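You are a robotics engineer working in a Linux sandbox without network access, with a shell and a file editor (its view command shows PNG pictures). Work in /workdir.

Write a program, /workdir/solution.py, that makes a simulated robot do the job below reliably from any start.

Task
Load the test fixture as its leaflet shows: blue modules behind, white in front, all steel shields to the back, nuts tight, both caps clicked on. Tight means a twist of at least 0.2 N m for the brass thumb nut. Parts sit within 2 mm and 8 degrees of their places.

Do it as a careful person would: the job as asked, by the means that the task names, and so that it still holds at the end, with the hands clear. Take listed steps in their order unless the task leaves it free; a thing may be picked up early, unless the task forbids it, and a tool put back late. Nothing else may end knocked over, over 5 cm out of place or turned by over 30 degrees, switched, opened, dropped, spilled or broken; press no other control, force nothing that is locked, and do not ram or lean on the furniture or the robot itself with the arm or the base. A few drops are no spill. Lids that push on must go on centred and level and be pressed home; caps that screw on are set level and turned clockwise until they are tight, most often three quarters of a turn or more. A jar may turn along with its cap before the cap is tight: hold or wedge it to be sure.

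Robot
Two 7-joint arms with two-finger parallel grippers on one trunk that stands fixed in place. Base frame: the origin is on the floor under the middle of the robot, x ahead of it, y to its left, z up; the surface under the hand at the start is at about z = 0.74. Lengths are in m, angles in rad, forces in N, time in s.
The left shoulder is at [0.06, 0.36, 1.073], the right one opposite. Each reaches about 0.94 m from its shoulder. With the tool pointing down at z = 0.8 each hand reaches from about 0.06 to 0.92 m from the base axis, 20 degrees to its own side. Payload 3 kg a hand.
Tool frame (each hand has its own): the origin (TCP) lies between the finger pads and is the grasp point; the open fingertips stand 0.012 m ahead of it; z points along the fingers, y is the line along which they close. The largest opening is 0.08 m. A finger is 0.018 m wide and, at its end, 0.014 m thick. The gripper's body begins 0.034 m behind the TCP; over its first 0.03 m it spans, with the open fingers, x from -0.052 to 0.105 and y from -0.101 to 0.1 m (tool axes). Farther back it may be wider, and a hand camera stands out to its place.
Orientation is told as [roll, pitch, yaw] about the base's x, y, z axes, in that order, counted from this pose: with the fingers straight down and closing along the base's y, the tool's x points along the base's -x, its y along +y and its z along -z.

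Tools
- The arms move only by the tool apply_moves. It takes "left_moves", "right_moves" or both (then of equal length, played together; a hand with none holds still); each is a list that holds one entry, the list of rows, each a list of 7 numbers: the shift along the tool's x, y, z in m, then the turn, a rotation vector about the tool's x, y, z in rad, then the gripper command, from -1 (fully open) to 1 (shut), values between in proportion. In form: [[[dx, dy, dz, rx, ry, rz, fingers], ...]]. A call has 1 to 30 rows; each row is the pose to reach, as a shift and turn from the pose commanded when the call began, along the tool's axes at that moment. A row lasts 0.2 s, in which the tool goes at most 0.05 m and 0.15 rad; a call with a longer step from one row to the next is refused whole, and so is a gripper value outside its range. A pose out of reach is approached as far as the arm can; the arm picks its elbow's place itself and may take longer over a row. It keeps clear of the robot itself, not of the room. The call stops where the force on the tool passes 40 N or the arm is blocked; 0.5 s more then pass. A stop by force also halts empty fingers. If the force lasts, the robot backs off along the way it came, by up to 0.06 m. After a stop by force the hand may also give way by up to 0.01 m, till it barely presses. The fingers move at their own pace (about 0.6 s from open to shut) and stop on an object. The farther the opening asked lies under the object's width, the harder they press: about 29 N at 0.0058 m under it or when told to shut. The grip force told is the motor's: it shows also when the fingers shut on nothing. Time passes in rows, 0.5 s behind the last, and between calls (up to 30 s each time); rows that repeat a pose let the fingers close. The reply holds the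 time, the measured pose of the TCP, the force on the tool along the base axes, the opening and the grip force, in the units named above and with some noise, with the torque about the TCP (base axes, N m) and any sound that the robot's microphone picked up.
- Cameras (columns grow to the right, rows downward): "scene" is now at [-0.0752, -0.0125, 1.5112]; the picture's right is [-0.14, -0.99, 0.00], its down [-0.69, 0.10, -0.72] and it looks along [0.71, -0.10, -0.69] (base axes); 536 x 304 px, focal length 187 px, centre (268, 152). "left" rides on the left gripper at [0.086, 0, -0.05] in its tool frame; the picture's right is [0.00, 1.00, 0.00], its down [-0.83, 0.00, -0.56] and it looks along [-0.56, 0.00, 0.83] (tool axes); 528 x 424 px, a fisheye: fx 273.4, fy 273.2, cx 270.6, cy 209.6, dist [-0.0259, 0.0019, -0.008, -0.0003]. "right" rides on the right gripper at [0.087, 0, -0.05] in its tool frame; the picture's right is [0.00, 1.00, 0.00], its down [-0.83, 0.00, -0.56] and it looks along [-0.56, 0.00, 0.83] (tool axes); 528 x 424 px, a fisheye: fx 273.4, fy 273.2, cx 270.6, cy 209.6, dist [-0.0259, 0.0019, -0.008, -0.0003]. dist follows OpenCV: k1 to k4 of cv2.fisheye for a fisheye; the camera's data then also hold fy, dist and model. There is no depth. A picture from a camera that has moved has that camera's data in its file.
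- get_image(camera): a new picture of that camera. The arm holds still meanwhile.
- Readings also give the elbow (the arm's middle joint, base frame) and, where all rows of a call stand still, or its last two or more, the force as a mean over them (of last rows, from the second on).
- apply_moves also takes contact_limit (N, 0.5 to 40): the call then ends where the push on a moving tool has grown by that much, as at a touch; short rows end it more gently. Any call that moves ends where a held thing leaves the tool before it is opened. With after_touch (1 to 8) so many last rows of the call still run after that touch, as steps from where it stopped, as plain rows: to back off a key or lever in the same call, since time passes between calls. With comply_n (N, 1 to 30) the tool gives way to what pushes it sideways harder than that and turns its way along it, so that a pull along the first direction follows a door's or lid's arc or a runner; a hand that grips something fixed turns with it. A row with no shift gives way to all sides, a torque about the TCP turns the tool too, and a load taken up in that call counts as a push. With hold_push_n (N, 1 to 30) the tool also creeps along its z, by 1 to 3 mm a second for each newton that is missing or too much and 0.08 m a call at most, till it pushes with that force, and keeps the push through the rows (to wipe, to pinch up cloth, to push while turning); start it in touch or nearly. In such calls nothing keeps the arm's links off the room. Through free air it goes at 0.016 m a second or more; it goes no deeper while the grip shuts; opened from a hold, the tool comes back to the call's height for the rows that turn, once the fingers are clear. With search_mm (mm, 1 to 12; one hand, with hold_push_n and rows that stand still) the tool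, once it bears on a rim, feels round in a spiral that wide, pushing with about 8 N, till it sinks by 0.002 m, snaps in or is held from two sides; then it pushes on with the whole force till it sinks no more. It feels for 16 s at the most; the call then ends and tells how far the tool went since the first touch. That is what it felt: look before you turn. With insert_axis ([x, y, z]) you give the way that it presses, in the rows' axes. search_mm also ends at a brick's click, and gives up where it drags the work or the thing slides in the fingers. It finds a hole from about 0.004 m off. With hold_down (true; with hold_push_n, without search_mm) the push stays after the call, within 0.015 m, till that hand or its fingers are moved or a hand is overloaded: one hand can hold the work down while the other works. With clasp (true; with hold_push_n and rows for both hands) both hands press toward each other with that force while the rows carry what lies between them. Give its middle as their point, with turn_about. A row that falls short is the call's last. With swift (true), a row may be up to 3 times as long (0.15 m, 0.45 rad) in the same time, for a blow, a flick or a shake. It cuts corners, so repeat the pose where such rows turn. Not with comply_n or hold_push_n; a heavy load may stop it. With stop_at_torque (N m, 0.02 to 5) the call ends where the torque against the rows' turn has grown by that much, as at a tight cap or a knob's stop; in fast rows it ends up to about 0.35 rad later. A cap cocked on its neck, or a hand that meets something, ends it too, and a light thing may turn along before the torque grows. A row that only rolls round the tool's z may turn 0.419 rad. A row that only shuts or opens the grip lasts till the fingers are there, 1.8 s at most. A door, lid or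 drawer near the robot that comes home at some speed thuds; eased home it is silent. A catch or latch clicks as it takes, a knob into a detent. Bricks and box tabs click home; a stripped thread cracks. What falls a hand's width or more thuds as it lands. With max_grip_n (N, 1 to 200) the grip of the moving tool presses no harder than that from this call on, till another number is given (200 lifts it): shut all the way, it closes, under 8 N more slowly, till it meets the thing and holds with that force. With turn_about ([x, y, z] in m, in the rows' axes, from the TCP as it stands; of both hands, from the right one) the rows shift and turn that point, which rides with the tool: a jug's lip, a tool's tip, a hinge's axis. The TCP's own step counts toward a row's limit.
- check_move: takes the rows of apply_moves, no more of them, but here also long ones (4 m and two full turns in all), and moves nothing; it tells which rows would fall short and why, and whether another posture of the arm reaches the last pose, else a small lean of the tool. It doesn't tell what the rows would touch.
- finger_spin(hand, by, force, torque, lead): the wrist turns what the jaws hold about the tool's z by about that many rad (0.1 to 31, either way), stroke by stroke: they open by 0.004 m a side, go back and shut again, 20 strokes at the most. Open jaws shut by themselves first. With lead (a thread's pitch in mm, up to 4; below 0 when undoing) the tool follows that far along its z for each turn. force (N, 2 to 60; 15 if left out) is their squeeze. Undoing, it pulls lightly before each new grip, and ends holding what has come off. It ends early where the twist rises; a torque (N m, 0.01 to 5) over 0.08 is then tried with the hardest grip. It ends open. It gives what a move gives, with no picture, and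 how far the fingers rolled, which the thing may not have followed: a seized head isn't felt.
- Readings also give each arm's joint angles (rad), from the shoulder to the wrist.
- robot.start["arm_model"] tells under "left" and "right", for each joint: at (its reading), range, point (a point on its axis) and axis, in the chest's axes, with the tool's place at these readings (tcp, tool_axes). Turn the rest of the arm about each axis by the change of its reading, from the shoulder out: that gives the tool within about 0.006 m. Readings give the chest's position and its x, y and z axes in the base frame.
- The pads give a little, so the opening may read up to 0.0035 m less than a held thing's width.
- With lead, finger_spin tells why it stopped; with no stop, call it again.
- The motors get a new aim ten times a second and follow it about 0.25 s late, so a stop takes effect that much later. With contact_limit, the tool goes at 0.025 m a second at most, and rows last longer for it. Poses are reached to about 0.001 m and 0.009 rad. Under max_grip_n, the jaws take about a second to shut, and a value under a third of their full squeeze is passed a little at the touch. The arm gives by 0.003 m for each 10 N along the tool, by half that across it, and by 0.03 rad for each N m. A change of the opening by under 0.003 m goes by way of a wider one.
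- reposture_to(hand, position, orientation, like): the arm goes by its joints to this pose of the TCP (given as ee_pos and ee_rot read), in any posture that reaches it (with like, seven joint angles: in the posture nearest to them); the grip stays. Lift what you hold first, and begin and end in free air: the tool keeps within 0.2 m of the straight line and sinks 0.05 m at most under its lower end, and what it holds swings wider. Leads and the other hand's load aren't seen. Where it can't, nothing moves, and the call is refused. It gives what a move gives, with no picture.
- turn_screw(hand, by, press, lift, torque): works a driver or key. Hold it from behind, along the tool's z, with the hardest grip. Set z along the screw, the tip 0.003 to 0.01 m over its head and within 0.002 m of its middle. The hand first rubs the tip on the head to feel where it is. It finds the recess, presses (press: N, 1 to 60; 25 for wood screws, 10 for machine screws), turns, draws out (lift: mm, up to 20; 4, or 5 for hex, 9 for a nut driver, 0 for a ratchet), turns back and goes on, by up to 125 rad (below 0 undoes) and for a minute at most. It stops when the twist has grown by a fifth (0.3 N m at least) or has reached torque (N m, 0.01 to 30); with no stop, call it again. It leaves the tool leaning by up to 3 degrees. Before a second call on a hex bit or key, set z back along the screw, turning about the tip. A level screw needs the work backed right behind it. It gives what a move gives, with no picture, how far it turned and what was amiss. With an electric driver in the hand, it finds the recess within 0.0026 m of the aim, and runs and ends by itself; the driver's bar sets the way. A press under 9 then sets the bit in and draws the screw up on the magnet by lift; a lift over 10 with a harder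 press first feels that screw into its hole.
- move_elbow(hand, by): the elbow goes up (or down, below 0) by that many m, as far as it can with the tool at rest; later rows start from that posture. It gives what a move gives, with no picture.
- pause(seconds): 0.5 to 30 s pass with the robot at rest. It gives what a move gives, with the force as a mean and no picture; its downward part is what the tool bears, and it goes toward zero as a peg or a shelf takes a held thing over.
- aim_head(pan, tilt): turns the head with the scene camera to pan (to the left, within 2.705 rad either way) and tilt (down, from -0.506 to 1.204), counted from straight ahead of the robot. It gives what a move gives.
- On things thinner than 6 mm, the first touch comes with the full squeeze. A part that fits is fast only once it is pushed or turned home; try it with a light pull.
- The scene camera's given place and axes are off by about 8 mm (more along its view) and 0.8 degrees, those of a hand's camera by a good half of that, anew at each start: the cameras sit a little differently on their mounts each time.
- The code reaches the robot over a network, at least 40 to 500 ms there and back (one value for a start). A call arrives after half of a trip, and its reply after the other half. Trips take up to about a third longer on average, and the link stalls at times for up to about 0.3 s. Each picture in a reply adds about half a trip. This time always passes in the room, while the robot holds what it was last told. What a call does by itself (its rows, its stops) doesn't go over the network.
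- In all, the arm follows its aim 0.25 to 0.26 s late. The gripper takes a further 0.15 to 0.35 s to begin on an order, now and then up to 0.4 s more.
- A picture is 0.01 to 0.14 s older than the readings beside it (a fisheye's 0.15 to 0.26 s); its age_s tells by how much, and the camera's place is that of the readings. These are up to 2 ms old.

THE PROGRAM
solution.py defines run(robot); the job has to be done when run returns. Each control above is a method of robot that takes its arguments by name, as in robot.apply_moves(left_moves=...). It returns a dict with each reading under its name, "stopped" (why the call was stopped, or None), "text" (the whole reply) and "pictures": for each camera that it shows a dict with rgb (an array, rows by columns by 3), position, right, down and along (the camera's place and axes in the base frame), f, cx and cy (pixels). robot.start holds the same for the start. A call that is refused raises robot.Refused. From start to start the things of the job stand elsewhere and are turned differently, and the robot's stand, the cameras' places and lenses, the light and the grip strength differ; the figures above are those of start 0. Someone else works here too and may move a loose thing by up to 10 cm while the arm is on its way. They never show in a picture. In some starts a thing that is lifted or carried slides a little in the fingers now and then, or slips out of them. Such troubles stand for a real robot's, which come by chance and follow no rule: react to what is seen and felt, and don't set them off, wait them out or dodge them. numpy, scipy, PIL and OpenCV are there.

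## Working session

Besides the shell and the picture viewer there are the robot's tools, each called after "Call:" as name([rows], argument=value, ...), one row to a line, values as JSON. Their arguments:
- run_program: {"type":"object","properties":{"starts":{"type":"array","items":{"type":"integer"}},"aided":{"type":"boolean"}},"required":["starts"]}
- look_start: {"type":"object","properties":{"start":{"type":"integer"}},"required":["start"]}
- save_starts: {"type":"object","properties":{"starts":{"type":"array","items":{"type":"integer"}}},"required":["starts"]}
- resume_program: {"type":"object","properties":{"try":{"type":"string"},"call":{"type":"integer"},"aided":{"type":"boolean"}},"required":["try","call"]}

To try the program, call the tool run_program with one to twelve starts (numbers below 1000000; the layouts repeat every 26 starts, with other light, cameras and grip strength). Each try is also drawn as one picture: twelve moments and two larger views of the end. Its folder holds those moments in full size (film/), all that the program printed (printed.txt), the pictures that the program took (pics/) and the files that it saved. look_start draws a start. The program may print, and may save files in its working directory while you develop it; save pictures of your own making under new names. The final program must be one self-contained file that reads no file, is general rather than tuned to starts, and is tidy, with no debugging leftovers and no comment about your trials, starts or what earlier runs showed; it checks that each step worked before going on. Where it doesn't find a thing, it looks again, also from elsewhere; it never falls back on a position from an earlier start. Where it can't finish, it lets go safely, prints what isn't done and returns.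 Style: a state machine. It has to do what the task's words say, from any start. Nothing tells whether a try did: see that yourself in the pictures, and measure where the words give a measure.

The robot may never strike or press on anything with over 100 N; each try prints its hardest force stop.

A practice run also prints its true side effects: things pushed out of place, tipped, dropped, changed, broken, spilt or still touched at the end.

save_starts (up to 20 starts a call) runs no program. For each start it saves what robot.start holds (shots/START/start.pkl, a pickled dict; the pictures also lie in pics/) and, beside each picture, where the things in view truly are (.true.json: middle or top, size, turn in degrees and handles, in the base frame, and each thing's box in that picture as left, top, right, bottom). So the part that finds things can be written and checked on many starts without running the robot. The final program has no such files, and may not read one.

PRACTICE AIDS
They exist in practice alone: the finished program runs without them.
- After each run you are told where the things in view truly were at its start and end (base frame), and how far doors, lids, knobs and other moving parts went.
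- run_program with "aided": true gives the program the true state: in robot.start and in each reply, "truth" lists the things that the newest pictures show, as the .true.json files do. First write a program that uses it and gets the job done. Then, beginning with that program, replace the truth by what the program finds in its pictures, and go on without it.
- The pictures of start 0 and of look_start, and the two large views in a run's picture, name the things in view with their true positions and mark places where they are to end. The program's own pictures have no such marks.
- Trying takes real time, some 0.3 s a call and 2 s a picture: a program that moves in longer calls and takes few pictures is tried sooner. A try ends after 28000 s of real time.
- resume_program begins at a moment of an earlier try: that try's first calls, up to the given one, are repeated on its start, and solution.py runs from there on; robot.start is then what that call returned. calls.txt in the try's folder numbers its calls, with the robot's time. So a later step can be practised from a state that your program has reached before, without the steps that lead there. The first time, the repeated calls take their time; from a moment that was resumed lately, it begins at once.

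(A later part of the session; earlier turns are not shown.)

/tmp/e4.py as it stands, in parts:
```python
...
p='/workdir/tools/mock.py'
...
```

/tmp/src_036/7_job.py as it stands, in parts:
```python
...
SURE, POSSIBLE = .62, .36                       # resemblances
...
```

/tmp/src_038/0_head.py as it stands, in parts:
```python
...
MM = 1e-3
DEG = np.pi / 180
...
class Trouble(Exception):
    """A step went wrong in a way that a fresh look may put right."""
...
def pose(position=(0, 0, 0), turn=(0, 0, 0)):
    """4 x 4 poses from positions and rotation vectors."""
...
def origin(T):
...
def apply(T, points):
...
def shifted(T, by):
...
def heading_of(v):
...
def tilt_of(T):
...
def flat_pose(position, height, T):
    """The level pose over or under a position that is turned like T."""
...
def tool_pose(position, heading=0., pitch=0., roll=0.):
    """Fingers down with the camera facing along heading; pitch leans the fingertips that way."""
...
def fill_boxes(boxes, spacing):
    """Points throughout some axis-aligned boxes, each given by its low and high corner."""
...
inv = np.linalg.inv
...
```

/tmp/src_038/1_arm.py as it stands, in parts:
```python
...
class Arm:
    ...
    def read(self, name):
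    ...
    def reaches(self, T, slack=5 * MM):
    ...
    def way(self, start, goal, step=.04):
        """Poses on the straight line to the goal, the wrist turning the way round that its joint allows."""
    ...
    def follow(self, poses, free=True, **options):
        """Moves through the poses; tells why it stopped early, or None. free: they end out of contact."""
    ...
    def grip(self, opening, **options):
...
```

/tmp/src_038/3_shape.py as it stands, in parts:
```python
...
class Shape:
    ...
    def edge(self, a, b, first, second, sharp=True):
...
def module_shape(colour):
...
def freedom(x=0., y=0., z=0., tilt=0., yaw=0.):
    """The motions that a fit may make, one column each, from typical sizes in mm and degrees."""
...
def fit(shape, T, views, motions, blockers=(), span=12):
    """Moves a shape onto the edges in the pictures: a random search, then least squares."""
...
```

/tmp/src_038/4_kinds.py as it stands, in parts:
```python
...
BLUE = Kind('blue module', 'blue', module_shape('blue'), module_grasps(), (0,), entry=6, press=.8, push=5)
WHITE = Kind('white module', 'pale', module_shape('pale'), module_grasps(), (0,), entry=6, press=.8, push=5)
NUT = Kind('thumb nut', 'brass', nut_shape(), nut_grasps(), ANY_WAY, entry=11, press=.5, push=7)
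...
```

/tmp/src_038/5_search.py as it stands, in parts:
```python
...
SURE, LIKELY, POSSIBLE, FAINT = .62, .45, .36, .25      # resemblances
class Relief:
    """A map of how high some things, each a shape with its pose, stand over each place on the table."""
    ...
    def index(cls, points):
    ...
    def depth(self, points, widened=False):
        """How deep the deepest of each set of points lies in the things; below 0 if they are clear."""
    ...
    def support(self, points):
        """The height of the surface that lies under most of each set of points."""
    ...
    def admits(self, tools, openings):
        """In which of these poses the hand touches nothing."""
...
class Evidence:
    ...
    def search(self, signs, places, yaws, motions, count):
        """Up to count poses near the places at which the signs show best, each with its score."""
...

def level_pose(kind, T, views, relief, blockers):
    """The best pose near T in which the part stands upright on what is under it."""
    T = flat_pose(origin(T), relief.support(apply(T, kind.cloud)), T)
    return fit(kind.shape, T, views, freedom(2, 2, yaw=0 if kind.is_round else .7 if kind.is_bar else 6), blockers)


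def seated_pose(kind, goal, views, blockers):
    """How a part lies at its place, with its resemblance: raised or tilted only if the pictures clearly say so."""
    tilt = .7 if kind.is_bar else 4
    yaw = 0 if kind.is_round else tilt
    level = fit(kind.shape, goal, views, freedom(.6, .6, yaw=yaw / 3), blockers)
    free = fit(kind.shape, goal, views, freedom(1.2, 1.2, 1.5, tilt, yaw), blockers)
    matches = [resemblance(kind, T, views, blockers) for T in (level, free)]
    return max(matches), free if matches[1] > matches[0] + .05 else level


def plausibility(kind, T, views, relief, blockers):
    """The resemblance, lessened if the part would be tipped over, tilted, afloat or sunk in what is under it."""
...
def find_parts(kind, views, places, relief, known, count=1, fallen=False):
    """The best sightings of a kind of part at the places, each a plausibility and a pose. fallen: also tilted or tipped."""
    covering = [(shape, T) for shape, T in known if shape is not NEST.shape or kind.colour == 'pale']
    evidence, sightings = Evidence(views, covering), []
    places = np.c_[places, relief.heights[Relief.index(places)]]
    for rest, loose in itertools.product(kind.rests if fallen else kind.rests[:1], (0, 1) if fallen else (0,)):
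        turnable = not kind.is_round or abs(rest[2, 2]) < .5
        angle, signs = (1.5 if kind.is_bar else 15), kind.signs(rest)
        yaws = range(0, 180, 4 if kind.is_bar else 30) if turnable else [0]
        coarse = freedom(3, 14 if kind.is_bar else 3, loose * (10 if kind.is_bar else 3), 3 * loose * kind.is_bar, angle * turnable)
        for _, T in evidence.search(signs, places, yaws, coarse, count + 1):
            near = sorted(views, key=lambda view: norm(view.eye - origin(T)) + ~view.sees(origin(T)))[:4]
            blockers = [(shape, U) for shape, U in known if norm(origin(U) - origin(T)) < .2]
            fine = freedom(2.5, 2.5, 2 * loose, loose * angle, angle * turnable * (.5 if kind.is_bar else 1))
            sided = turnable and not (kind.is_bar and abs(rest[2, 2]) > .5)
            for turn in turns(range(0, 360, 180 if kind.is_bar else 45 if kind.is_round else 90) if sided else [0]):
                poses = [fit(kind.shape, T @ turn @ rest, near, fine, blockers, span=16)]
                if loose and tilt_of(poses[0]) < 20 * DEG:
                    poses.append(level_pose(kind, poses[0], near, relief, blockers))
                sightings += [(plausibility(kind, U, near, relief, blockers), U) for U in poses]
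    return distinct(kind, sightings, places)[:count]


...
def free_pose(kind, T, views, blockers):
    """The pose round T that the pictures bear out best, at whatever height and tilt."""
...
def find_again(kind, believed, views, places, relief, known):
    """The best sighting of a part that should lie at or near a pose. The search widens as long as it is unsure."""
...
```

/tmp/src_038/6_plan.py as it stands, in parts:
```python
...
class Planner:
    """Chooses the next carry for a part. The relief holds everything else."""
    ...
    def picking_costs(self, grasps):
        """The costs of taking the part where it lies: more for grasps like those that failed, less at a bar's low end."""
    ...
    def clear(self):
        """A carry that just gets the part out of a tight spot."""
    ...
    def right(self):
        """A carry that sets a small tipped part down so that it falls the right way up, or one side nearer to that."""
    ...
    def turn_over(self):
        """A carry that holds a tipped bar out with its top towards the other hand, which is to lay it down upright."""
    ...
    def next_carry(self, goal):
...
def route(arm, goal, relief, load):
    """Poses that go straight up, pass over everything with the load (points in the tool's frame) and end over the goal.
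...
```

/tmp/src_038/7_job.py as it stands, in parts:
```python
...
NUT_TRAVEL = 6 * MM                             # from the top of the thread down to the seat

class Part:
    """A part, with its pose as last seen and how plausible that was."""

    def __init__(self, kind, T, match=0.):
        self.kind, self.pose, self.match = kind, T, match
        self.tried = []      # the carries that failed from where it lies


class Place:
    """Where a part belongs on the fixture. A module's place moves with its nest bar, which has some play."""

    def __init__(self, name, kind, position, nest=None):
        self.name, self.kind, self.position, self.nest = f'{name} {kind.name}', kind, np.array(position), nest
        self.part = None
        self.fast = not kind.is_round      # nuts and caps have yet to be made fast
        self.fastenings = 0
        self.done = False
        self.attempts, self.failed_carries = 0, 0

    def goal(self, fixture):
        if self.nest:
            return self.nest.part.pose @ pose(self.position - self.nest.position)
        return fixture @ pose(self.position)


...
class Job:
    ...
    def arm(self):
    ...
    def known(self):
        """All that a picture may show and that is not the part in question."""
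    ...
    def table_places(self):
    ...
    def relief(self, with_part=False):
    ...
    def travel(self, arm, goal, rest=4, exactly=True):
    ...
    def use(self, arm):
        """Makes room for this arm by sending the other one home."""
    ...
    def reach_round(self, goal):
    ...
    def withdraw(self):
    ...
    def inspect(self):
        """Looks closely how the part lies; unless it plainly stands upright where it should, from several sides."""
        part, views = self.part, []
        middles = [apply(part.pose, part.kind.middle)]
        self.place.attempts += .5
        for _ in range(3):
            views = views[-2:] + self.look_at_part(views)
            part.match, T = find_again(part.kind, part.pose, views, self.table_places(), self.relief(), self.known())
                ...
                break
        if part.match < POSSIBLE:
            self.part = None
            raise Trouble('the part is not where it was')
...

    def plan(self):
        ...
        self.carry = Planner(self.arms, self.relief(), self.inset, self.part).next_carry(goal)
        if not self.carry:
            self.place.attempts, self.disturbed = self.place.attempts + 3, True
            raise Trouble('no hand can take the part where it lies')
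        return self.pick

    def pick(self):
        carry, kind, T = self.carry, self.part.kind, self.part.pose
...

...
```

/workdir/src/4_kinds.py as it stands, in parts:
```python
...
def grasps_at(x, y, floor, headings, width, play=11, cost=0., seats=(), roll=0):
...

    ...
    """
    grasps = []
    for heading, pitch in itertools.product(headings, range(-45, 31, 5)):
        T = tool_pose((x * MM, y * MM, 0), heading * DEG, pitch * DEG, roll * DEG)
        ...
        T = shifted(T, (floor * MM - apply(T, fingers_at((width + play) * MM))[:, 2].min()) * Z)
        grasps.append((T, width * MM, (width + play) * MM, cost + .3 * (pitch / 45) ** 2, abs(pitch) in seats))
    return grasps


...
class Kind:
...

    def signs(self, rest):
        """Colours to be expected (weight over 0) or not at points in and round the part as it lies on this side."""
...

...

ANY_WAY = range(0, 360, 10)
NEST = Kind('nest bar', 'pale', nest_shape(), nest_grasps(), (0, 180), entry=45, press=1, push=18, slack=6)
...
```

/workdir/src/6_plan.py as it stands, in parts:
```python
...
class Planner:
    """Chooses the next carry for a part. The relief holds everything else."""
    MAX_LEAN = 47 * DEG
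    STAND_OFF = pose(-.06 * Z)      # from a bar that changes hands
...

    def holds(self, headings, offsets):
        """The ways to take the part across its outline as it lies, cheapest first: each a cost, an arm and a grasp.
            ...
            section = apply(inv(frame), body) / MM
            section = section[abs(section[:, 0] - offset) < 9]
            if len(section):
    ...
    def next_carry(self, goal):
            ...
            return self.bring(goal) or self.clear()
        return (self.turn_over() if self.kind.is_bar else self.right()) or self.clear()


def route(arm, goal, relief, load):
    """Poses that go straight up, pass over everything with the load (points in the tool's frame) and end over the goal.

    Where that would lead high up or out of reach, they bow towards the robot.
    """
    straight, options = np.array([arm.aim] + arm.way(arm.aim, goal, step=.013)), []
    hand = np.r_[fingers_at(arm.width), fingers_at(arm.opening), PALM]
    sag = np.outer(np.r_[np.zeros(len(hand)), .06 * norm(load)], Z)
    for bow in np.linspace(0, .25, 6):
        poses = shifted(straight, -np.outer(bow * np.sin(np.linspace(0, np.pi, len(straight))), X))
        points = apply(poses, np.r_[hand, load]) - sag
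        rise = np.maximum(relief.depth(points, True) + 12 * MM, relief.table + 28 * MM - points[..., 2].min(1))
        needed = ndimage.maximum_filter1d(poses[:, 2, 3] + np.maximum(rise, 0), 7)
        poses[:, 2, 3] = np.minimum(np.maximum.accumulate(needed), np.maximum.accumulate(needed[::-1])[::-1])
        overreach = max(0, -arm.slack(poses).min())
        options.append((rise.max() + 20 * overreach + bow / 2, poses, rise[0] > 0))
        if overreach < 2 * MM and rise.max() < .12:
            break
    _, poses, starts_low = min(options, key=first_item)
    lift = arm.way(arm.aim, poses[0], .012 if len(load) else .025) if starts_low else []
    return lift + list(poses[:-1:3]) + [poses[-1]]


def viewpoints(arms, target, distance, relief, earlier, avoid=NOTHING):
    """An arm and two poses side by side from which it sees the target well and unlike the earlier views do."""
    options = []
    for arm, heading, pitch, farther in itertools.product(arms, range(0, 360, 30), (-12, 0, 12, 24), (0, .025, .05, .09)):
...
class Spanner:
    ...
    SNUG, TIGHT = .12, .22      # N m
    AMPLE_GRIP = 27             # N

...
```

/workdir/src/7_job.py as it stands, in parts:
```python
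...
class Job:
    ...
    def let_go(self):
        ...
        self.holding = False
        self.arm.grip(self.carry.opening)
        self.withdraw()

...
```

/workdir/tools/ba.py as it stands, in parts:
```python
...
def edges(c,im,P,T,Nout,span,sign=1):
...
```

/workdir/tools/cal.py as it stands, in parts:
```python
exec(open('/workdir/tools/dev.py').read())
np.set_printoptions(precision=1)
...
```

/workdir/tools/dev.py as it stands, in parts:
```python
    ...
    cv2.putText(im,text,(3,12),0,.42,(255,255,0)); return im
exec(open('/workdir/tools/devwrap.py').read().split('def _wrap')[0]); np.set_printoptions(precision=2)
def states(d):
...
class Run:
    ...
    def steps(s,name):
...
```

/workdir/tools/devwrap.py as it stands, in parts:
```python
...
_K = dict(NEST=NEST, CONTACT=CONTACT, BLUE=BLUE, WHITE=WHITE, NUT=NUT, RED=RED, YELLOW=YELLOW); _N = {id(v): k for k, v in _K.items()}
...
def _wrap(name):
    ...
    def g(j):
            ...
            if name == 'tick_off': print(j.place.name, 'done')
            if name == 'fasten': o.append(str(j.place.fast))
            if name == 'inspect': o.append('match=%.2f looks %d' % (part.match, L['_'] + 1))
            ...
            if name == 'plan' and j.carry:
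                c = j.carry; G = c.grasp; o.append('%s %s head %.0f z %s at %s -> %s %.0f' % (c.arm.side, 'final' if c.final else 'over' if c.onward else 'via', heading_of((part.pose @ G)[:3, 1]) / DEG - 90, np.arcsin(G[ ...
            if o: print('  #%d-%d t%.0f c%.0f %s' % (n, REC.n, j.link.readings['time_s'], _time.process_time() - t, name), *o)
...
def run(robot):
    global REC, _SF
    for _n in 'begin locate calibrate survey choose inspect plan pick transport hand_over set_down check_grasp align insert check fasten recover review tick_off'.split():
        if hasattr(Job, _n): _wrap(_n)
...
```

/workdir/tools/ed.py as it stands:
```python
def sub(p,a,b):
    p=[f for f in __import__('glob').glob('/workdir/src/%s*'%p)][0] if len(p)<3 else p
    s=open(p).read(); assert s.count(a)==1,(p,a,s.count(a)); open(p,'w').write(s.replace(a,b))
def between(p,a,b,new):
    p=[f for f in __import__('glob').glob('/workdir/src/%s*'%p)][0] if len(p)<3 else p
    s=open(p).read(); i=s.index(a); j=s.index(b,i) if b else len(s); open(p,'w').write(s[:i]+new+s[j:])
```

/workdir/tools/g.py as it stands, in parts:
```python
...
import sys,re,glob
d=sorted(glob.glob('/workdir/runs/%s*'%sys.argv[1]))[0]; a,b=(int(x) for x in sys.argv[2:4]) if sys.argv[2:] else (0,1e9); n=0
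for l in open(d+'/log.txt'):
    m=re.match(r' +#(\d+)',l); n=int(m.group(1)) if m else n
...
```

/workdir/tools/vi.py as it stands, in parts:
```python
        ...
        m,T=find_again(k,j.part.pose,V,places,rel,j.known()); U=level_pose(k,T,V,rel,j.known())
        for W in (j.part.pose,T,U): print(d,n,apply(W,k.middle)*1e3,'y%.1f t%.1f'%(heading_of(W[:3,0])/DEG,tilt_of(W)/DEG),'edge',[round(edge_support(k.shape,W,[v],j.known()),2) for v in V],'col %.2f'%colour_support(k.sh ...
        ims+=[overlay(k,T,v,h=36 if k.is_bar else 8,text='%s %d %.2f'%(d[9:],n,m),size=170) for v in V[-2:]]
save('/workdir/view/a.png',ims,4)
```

```bash
cd /workdir && cat > tools/ends.py <<'EOF'
import sys,glob,re,cv2,numpy as np
ims=[]
for d in sorted(glob.glob('/workdir/runs/%s*'%sys.argv[1])):
    im=cv2.imread(d+'/film.png'); H,W=im.shape[:2]
    if len(sys.argv)>2: x0,y0,x1,y1=map(int,sys.argv[2:6]); c=im[y0:y1,x0:x1].copy(); c=cv2.resize(c,None,fx=380/c.shape[1],fy=380/c.shape[1],interpolation=cv2.INTER_CUBIC); cv2.putText(c,d[-3:],(3,16),0,.6,(0,255,255),2); ims.append(c)
    try: L=open(d+'/log.txt').read().split('\n')
    except OSError: continue
    print(d[-3:],(W,H),*[re.search('over=(\S+)',a).group(1) for a,b in zip(L,L[1:]) if re.search('(nut|cap) done',b)])
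if ims:
    while len(ims)%4: ims.append(ims[0]*0)
    cv2.imwrite('/workdir/view/a.png',np.vstack([np.hstack(ims[i:i+4]) for i in range(0,len(ims),4)]))
EOF
python3 tools/ends.py 038
```

```text
130 (1280, 1000) -0.11 -0.28 0.00 0.00 -0.63 0.55
131 (1280, 1000) -0.54 -0.57 -0.06 -0.18 -0.90 -0.22
132 (1280, 1000) -0.23 -0.40 0.18 0.19 -0.78 -0.87
133 (1280, 1000) -0.46 -0.56 -0.25 0.02 -0.68 0.00
134 (1280, 1000) -0.29 -0.82 0.17 -0.68 0.00 -0.70
135 (1280, 1000) 0.00 -0.72 0.01 0.00 0.00 -0.86
136 (1280, 1000) -0.10 0.00 0.30 0.00 -0.26 0.00
137 (1280, 1000) 0.00 0.03 0.00 -0.10 -0.64 0.54
138 (1280, 1000) 0.00 -0.42 0.00 -0.17 0.00 -0.62
139 (1280, 1000) 0.14 0.00 -0.01 -0.39 0.33 -0.60
140 (1280, 1000) 0.00 -0.37 -0.45 0.00 -1.20 -0.80
154 (1280, 1000) -0.26 -0.35 0.00 -0.47 -0.75 -0.43/workdir/tools/ends.py:8: SyntaxWarning: invalid escape sequence '\S'
  print(d[-3:],(W,H),*[re.search('over=(\S+)',a).group(1) for a,b in zip(L,L[1:]) if re.search('(nut|cap) done',b)])
```

View /workdir/runs/038_start138/film.png

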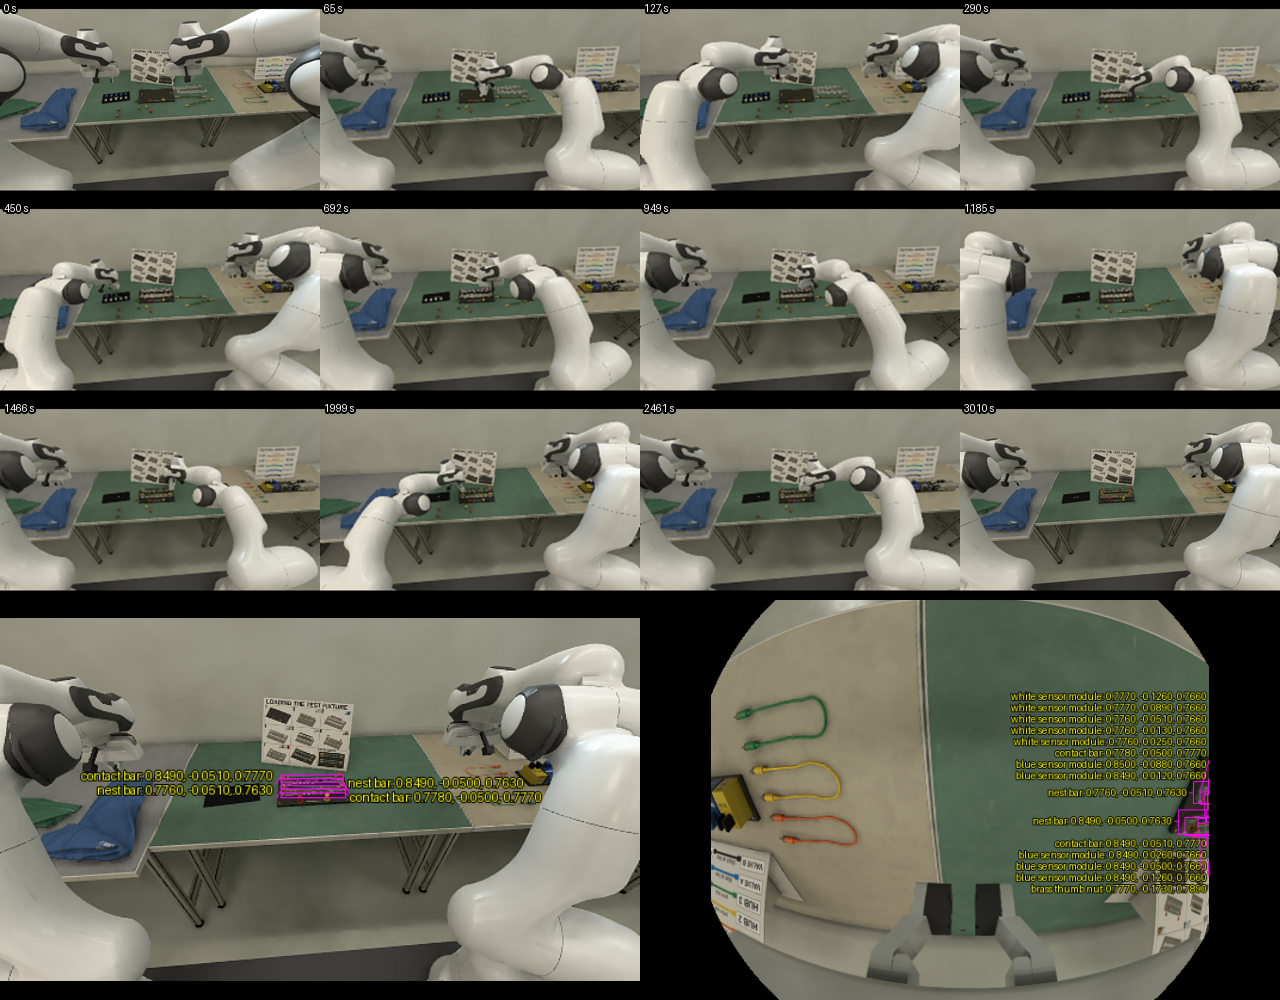

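```bash
cd /workdir && python3 tools/g.py 038_start138 456 545 | cut -c1-100; echo; python3 tools/g.py 038_start131 443 490| cut -c1-100; echo; for r in "420 500" "746 840" "1077 1130"; do python3 tools/g.py 038_start135 $r | grep -v 'pick\|stopped' | cut -c1-100; done
```

```text
#456 plan right final head 84 z [-10 -14] [1 19 19] -> [848 -50] 180
#456 pick px0.70 w 15 g 22
#461 stopped in row 19 the held thi [0, 0, 0]
back contact bar: the part slipped out of the fingers
#462 inspect .73 L2 [812 -176 762] y-4 t90
#470 survey CO! CO NU NU NU NU RE YE fur 2
#488 inspect .74 L2 [812 -176 762] y-4 t90
#497 plan right over head 86 z [nan 0] [-6 -38 5] -> [600 0] 45
#497 pick px0.31 w 11 g 22
#502 hand_over [599 5 929] y-86 t94
#516 inspect .89 L1 [610 -182 745] y0
#520 plan right final head 88 z [10 14] [-1 -19 19] -> [848 -50] 0
#520 pick px0.66 w 15 g 22
#527 align .64 [848 -50 821] y-1
#533 insert short=0.06
#537 check .97 beside=0.43 over=0.00 [848 -51 776] y0
back contact bar done
#541 inspect match=1.01 L1 [680 -402 745] y13
#545 plan right final head -257 z [0 0] [0 -19 13] -> [776 -50] 0
#545 pick px0.79 w 15 g 22

#444 plan left final head -59 z [20 0] [0 0 16] -> [777 -13] 0
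#444 pick px0.31 w 14 g 24
#450 check_grasp slid=4.47 [776 -12 776] y0
no. 4 white module: the part has slid in the fingers
#452 stopped in row 18 the held thin [0, 0, 0]
no. 4 white module: the part slipped out of the fingers
#453 inspect .29 L2 [805 291 750] y83 t69
no. 4 white module: the part is not where it was
#461 survey CO CO NU NU NU NU WH RE YE WH! fur 2
#478 inspect .42 L2 [716 149 747] y89 t92
#487 plan left via head 0 z [0 62] [0 -9 2] -> [644 191] 1
#487 pick px0.66 w 25 g 24

#420 plan left final head -59 z [20 0] [0 0 16] -> [778 25] 0
no. 5 white module: the part slipped out of the fingers
#427 inspect .39 L2 [836 48 767] y88 t100
#435 survey CO CO NU NU NU NU WH RE YE fur 2
#452 inspect .79 L2 [719 183 744] y-44 t179
#461 plan right via head 45 z [0 -29] [0 0 -9] -> [641 91] 60
#470 inspect .58 L2 [642 92 746] y60 t94
#478 plan right via head -209 z [0 -74] [0 9 2] -> [642 90] 61
#486 inspect .77 L1 [639 92 743] y60
#490 plan right final head 61 z [20 0] [0 0 16] -> [778 25] 0
#496 check_grasp slid=0.00 [778 24 775] y0
#497 insert short=0
#746 plan left final head -60 z [9 -17] [0 0 16] -> [849 70] 30
back left thumb nut: the part slipped out of the fingers
#754 inspect .82 L2 [634 170 747] y0
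#762 survey NU NU NU RE YE fur 2
#780 inspect .67 L1 [632 169 747] y0
#784 plan left final head -60 z [9 -17] [0 0 16] -> [849 70] 30
#791 check_grasp slid=0.00 [847 72 809] y29
#792 insert short=0.40
#796 check .93 beside=0.24 over=5.49 [849 70 793] y0
tighten left 87 turns 6 r! w40 w39
#800 fasten True
#1077 plan left final head -40 z [3 -3] [0 0 15] -> [777 70] -20
front left thumb nut: the part slipped out of the fingers
#1084 inspect .79 L2 [594 320 747] y0
#1092 survey NU RE YE fur 2
#1109 inspect .95 L1 [593 321 747] y0
#1114 plan left final head -40 z [3 -3] [0 0 15] -> [777 70] -20
#1120 check_grasp slid=0.00 [777 69 809] y-19
#1121 insert short=0.00
#1125 check .95 beside=0.20 over=5.48 [777 70 793] y0
tighten left 282 turns 6 r! w3 r! w52 w40
#1129 fasten True
```

```bash
cd /workdir && cat > /tmp/e6.py <<'EOF'
exec(open('/workdir/tools/ed.py').read())
between('5','def level_pose(','def seated_pose','''def resting_pose(kind, T, views, relief, blockers):
    """The best pose near T in which the part rests squarely on what is under it."""
    sides = [(U @ inv(rest), rest) for U in T @ kind.seatings for rest in kind.rests]
    foot, rest = min(sides, key=lambda side: round(tilt_of(side[0]), 4))
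    T = flat_pose(origin(foot), relief.support(apply(T, kind.cloud)), foot) @ rest
    return fit(kind.shape, T, views, freedom(2, 2, yaw=kind.shows_yaw(rest) * (.7 if kind.is_bar else 6)), blockers)


''')
s=open('/workdir/src/5_search.py').read().replace('level_pose','resting_pose'); open('/workdir/src/5_search.py','w').write(s)
sub('5',"turnable = not kind.is_round or abs(rest[2, 2]) < .5","turnable = kind.shows_yaw(rest)")
sub('5',"if loose and tilt_of(poses[0]) < 20 * DEG:","if loose:")
sub('4','''    def signs(self''','''    def shows_yaw(self, rest):
        """Whether the part looks different as it is turned about the vertical, lying on this side."""
        return not self.is_round or abs(rest[2, 2]) < .5

    def signs(self''')
sub('6',"AMPLE_GRIP = 27 ","AMPLE_GRIP = 34 ")
sub('7',"        self.arm.grip(self.carry.opening)\n","        self.arm.grip(self.carry.width + 7 * MM)\n")
for f in ('insp','vi'):
    s=open('/workdir/tools/%s.py'%f).read().replace('level_pose','resting_pose'); open('/workdir/tools/%s.py'%f,'w').write(s)
EOF
python3 /tmp/e6.py && sed -i 's/for W in (j.part.pose,T,U)/for W in (T,)/; s/in V\[-2:\]/in V[-4:]/; s/h=36 if k.is_bar else 8/h=36 if k.is_bar else 6/; s/size=170/size=130/' tools/vi.py && python3 tools/vi.py 038_start131:478 038_start135:427:470 037_start59:365 | sed 's/np.float64//g'
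```

```text
038_start131 478 [716.  149.6 747.2] y90.7 t90.0 edge [(0.45), (0.48), (0.42), (0.32)] col 0.86
038_start135 427 [831.6  24.9 771.3] y-89.3 t97.6 edge [(0.38), (0.46), (0.44), (0.48)] col 0.67
038_start135 470 [642.1  92.  746.2] y61.0 t94.2 edge [(0.5), (0.47), (0.63), (0.56)] col 0.95
037_start59 365 [736.8 -64.8 761.1] y-136.5 t93.5 edge [(0.71), (0.6), (0.62), (0.48)] col 0.90
```

View /workdir/view/a.png

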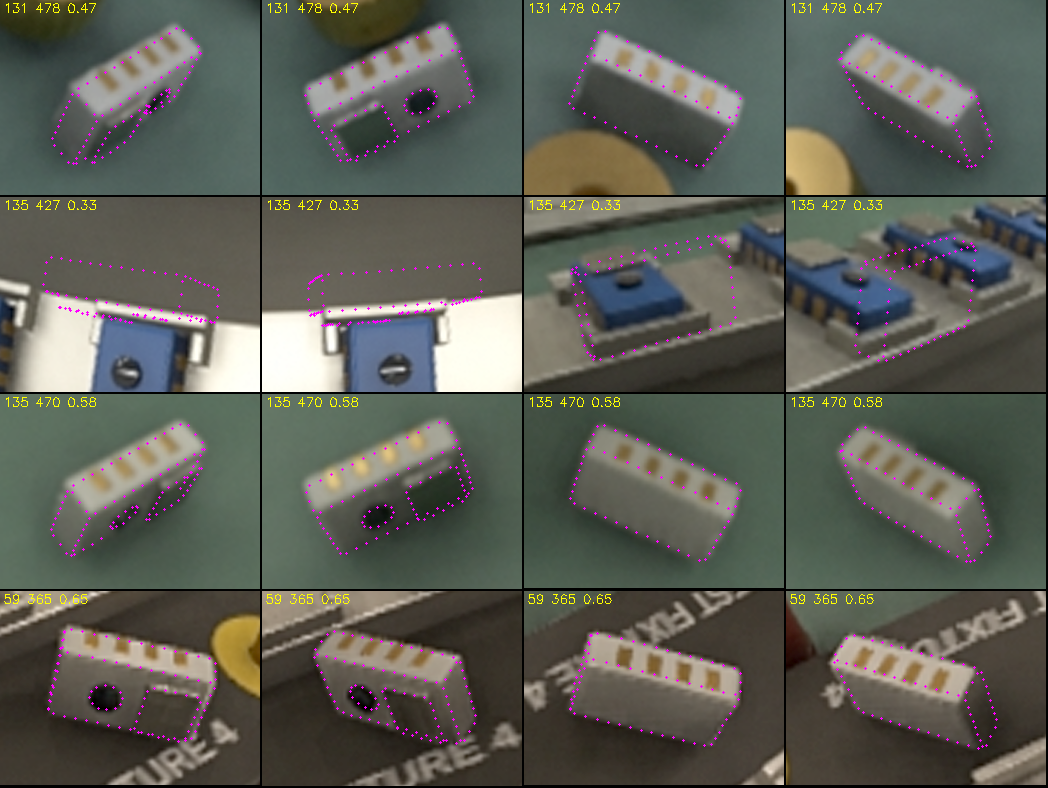

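```bash
cd /workdir && cat > /tmp/t.py <<'EOF'
exec(open('/workdir/tools/dev.py').read())
def padded(colour,pitch,w):
    s=module_shape(colour)
    for side,x,e in itertools.product((-1,1),(-1.5,-.5,.5,1.5),(-w,w)):
        foot=np.array([x*pitch+e,7.4*side,.5]); s.edge(foot,foot+3.5*Z,side*Y,side*Y)
    return s
old={k:k.shape for k in (BLUE,WHITE)}
for d in '038_start131:478:156:440 038_start135:427:470:486 037_start59:365:415'.split():
    d,*only=d.split(':'); R=Run(d)
    for n,j,V in R.steps('inspect'):
        if str(n) not in only or not V: continue
        k=j.part.kind; k.shape=old[k]; m,T=find_again(k,j.part.pose,V,j.table_places(),j.relief(),j.known()); out=[]
        for pw in ((4.8,1.1),(5,1),(5,1.2),(5.2,1.1)):
            k.shape=padded(k.colour,*pw); U=resting_pose(k,T,V,j.relief(),j.known()); out.append(max(plausibility(k,W,V,j.relief(),j.known()) for W in (U,free_pose(k,T,V,j.known()))))
        print(d,n,k.name,'t%.0f %.2f'%(tilt_of(T)/DEG,m),np.array(out))
EOF
python3 /tmp/t.py
```

```text
038_start131 156 blue module t0 0.85 [0.77 0.77 0.77 0.76]
038_start131 440 white module t0 0.72 [0.69 0.69 0.69 0.7 ]
038_start131 478 white module t90 0.47 [0.49 0.49 0.5  0.48]
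038_start135 427 white module t80 0.31 [0.3 0.3 0.3 0.3]
038_start135 470 white module t94 0.58 [0.6  0.6  0.6  0.59]
038_start135 486 white module t0 0.77 [0.74 0.74 0.74 0.73]
037_start59 365 white module t93 0.65 [0.65 0.66 0.66 0.65]
037_start59 415 white module t0 0.87 [0.86 0.86 0.86 0.86]
```

```bash
cd /workdir && cat > /tmp/e7.py <<'EOF'
exec(open('/workdir/tools/ed.py').read())
s=open('/workdir/src/7_job.py').read(); part=s[s.index('class Part:'):s.index('class Place:')]
sub('7',part,'')
sub('4','ANY_WAY = range',part+'ANY_WAY = range')
sub('6','''        return (self.turn_over() if self.kind.is_bar else self.right()) or self.clear()
''','''        return (self.turn_over() if self.kind.is_bar else self.right()) or self.clear()

    def can_slide(self, way):
        """Whether the part is free to slide by these shifts, and can be taken after the last."""
        low, high = self.kind.bounds
        track = apply(self.start, fill_boxes([np.array([low + 2.5 * MM, high - 2.5 * MM])], 4 * MM)) + way[:, None]
        if self.relief.depth(track).max() > max(self.relief.depth(track[0]), 0) or self.inset[Relief.index(track[-1])].min() < .02:
            return False
        return bool(Planner(self.arms, self.relief, self.inset, Part(self.kind, shifted(self.start, way[-1]))).clear())

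    def shove(self):
        """An arm and the poses in which its shut fingertips push the part to where it can be taken."""
        body = apply(self.start, self.kind.cloud)
        for length, turn in itertools.product((.03, .06, .09, .12), range(0, 360, 180 if self.kind.is_bar else 45)):
            frame = self.frame(turn)
            if not self.can_slide(np.outer(np.linspace(0, length, 20), frame[:3, 0])):
                continue
            rear = apply(inv(frame), body)
            rear = rear[rear[:, 0] < rear[:, 0].min() + 6 * MM]
            for pitch, aside, heading, arm in itertools.product((0, 15, -15, 30, -30, -45), (0, -6, 6), range(0, 360, 90), self.arms):
                tool = tool_pose(0 * Z, heading * DEG, pitch * DEG)
                tips = apply(tool, FINGERS[FINGERS[:, 2] > 0])
                shift = [rear[:, 0].min() - tips[:, 0].max() - 6 * MM, rear[:, 1].mean() - tips[:, 1].mean() + aside * MM,
                         rear[:, 2].min() - tips[:, 2].min() + 2.5 * MM]
                tools = frame @ shifted(tool, shift + np.outer(np.linspace(0, length + 10 * MM, 20), X))
                if arm.reaches(tools).all() and self.relief.admits(tools, 0.).all():
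                    return arm, list(tools)
        raise Trouble('no hand can get at the part where it lies')
''')
between('6','    def holds(self','            section = section[abs','''    def frame(self, heading):
        """A level frame under the part's middle, turned by so many degrees from the axis about which the part rolls."""
        foot = np.r_[apply(self.start, self.kind.middle)[:2], self.relief.support(apply(self.start, self.kind.cloud))]
        return pose(foot, (heading_of(self.start[:3, :3] @ self.kind.rolls_about) + heading * DEG) * Z)

    def holds(self, headings, offsets):
        """The ways to take the part across its outline, so many mm off its middle: a cost, an arm and a grasp each."""
        grasps = []
        for heading, offset in itertools.product(headings, offsets):
            frame = self.frame(heading)
            section = apply(inv(frame) @ self.start, self.kind.shape.edges[:, 0]) / MM
''')
between('7','        if not self.carry:\n            self.place.attempts, self.disturbed','    def pick(self','''        return self.pick if self.carry else self.shove

    def shove(self):
        """Pushes a part that no grasp fits to where one does."""
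        self.place.attempts += 2
        self.disturbed = True
        arm, poses = Planner(self.arms, self.relief(), self.inset, self.part).shove()
        self.use(arm)
        arm.opening = 0
        self.travel(arm, shifted(poses[0], .024 * Z))
        self.reach_round(poses[0])
        arm.follow(poses, free=False, contact_limit=8)
        self.part.pose = shifted(self.part.pose, (origin(arm.pose) - origin(poses[0])) * [1, 1, 0])
        self.withdraw()
        return self.inspect

''')
sub('7',"        if part.match < POSSIBLE:\n","        if part.match < (POSSIBLE if self.place.attempts < self.MAX_ATTEMPTS / 3 else FAINT):\n")
sub('/workdir/tools/devwrap.py',"plan pick transport","plan shove pick transport")
sub('/workdir/tools/devwrap.py',"            if name == 'fasten'","            if name == 'shove' and 'poses' in L: o.append('%s %s %s' % (j.arm.side, origin(L['poses'][0]) * 1e3, origin(L['poses'][-1]) * 1e3))\n            if name == 'fasten'")
sub('/workdir/tools/devwrap.py',"np.arcsin(G[:2, 2])","np.arcsin(G[:2, 2] * .99999)")
EOF
python3 /tmp/e7.py && cat > tools/cover.py <<'EOF'
# which random resting places can be handled
exec(open('/workdir/tools/dev.py').read())
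np.set_printoptions(precision=0)
R=Run('038_start132'); rng=np.random.default_rng(int(sys.argv[1])); N=int(sys.argv[2])
for name in sys.argv[3:]:
    k=_K[name]; n,j,V=[x for x in R.steps('plan') if x[1].part.kind is k][-1]; rel=j.relief(); tally={}; bad=[]; t0=time.time()
    while sum(tally.values())<N:
        rest=k.rests[rng.integers(len(k.rests))]; p=np.array([rng.uniform(.68,.93),rng.uniform(-.25,.15),0])
        if k.is_bar: p[1]=-.05-abs(rng.normal())*.06
        T=pose(p,(rng.normal()*4 if k.is_bar else rng.uniform(0,360))*DEG*Z)@rest; H=rel.heights[Relief.index(apply(T,fill_boxes([k.bounds],.003)))]
        if (H>H.max()-.003).mean()<.6: continue
        T=shifted(T,H.max()*Z); P=Planner(j.arms,rel,j.inset,Part(k,T)); c=P.next_carry(shifted(j.place.goal(j.fixture),NUT_TRAVEL*Z*(k is NUT))); r='final' if c and c.final else 'over' if c and c.onward else 'via'
        if not c:
            try: P.shove(); r='shove'
            except Trouble: r='none'; bad.append('%s t%.0f'%(apply(T,k.middle)*1e3,tilt_of(T)/DEG))
        tally[r]=tally.get(r,0)+1
    print(name,tally,'%.0fs'%(time.time()-t0),*sorted(bad),flush=True)
print([origin(T)*1e3 for s,T in j.furniture])
EOF
(python3 tools/cover.py 0 30 CONTACT NEST RED > /tmp/i1.txt 2>&1 & python3 tools/cover.py 0 50 WHITE NUT > /tmp/i2.txt 2>&1; wait); cat /tmp/i1.txt /tmp/i2.txt | sed 's/\.//g; s/  */ /g'
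```

```text
CONTACT {'shove': 7, 'none': 16, 'over': 3, 'via': 1, 'final': 3} 33s [ 902 -140 748] t90 [ 905 -172 745] t0 [ 908 -107 748] t90 [ 919 -112 745] t180 [ 922 -144 745] t180 [ 927 -156 745] t0 [ 929 -106 748] t90 [875 -62 759] t180 [883 -71 762] t90 [896 -72 745] t180 [907 -69 745] t180 [919 -84 748] t90 [922 -55 745] t0 [924 -82 745] t0 [925 -53 748] t90 [925 -97 745] t180
NEST {'final': 4, 'over': 20, 'none': 6} 9s [ 921 -109 748] t180 [882 -51 771] t90 [899 -59 757] t90 [914 -84 748] t180 [922 -80 748] t180 [926 -71 757] t90
RED {'via': 23, 'final': 3, 'none': 4} 24s [ 922 -113 749] t90 [907 31 749] t90 [924 63 751] t0 [927 31 751] t0
[array([999, 34, 740]), array([805, 287, 740])]
WHITE {'via': 43, 'final': 2, 'none': 5} 28s [ 916 -104 743] t180 [868 116 747] t90 [908 56 743] t0 [912 -74 743] t180 [917 -66 747] t90
NUT {'final': 9, 'via': 30, 'none': 11} 55s [899 108 752] t90 [899 127 747] t180 [902 3 752] t90 [904 -66 747] t0 [904 134 747] t0 [908 79 747] t180 [914 -74 752] t90 [914 -95 752] t90 [920 37 747] t0 [923 18 747] t0 [926 85 752] t90
[array([999, 34, 740]), array([805, 287, 740])]
```

```bash
cd /workdir && cat > /tmp/e8.py <<'EOF'
exec(open('/workdir/tools/ed.py').read())
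sub('4',"itertools.product(headings, range(-45, 31, 5))","itertools.product(headings, range(-60, 31, 5))")
sub('4',"""        grasps.append((T, width * MM, (width + play) * MM, cost + .3 * (pitch / 45) ** 2, abs(pitch) in seats))
""","""        lean_cost = .3 * (pitch / 45) ** 2 + max(0, abs(pitch) - 45) / 5
        grasps.append((T, width * MM, (width + play) * MM, cost + lean_cost, abs(pitch) in seats))
""")
sub('6',"MAX_LEAN = 47 * DEG","MAX_LEAN = 61 * DEG")
between('6',"        return bool(Planner(self.arms","def route(",'''        moved = Planner(self.arms, self.relief, self.inset, Part(self.kind, shifted(self.start, way[-1])))
        return np.isfinite(moved.picking_costs(self.kind.grasps)).any() or bool(moved.clear())

    def shove(self):
        """An arm and the poses in which its shut fingertips push the part towards where it can be taken."""
        for length, turn in itertools.product(np.arange(.03, .28, .03), range(0, 360, 180 if self.kind.is_bar else 30)):
            frame = self.frame(turn)
            if not self.can_slide(np.outer(np.linspace(0, length, 20), frame[:3, 0])):
                continue
            body = apply(inv(frame) @ self.start, self.kind.cloud)
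            rear = body[body[:, 0] < body[:, 0].min() + 6 * MM]
            stroke = np.outer(np.arange(-6 * MM, min(length, .09) + 6 * MM, 5 * MM), X)
            for pitch, aside, heading in itertools.product((0, 15, -15, 30, -30, -45, -60), (0, -6, 6), range(0, 360, 30)):
                tool = tool_pose(0 * Z, heading * DEG, pitch * DEG)
                tips = apply(tool, FINGERS[FINGERS[:, 2] > 0])
                shift = [rear[:, 0].min() - tips[:, 0].max(), rear[:, 1].mean() - tips[:, 1].mean() + aside * MM,
                         rear[:, 2].min() - tips[:, 2].min() + 3.5 * MM]
                tools = frame @ shifted(tool, stroke + shift)
                for arm in self.arms:
                    if arm.reaches(tools).all() and self.relief.admits(tools, 0.).all():
                        return arm, list(tools)
        raise Trouble('no hand can get at the part where it lies')


''')
EOF
python3 /tmp/e8.py; (python3 tools/cover.py 0 30 CONTACT NEST RED > /tmp/i1.txt 2>&1 & python3 tools/cover.py 0 50 WHITE NUT > /tmp/i2.txt 2>&1; wait); cat /tmp/i1.txt /tmp/i2.txt | sed 's/\.//g; s/  */ /g'
```

```text
CONTACT {'shove': 7, 'none': 16, 'over': 3, 'via': 1, 'final': 3} 50s [ 902 -140 748] t90 [ 905 -172 745] t0 [ 908 -107 748] t90 [ 919 -112 745] t180 [ 922 -144 745] t180 [ 927 -156 745] t0 [ 929 -106 748] t90 [875 -62 759] t180 [883 -71 762] t90 [896 -72 745] t180 [907 -69 745] t180 [919 -84 748] t90 [922 -55 745] t0 [924 -82 745] t0 [925 -53 748] t90 [925 -97 745] t180
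NEST {'final': 4, 'over': 20, 'none': 6} 14s [ 921 -109 748] t180 [882 -51 771] t90 [899 -59 757] t90 [914 -84 748] t180 [922 -80 748] t180 [926 -71 757] t90
RED {'via': 23, 'final': 3, 'none': 4} 50s [ 922 -113 749] t90 [907 31 749] t90 [924 63 751] t0 [927 31 751] t0
[array([999, 34, 740]), array([805, 287, 740])]
WHITE {'via': 44, 'final': 2, 'none': 4} 46s [ 916 -104 743] t180 [908 56 743] t0 [912 -74 743] t180 [917 -66 747] t90
NUT {'final': 9, 'via': 32, 'none': 9} 113s [899 108 752] t90 [902 3 752] t90 [904 -66 747] t0 [908 79 747] t180 [914 -74 752] t90 [914 -95 752] t90 [920 37 747] t0 [923 18 747] t0 [926 85 752] t90
[array([999, 34, 740]), array([805, 287, 740])]
```

```bash
cd /workdir; wc -l src/*.py; cat tools/mk.sh; ls; ls tools
```

```text
  133 src/0_head.py
  157 src/1_arm.py
   97 src/2_view.py
  282 src/3_shape.py
  149 src/4_kinds.py
  266 src/5_search.py
  286 src/6_plan.py
  478 src/7_job.py
 1848 total
cd /workdir && cat src/[0-9]*.py tools/devwrap.py > solution.py && python3 -c "import solution"
cal0.npy
cal0i.npy
pics
runs
shots
solution.py
src
start0
tools
view
ba.py
ba1.py
base.py
base2.py
c.py
cal.py
cover.py
dev.py
devwrap.py
drops.py
ed.py
ends.py
f.sh
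feas.py
g.py
insp.py
kin.py
l.sh
m.py
mk.sh
mkexp.py
mock.py
mont.py
n.py
n2.py
nutexp.py
ortho.py
s.py
t1.py
t2.py
t3.py
t4.py
t5.py
t6.py
t7.py
t8.py
vi.py
```

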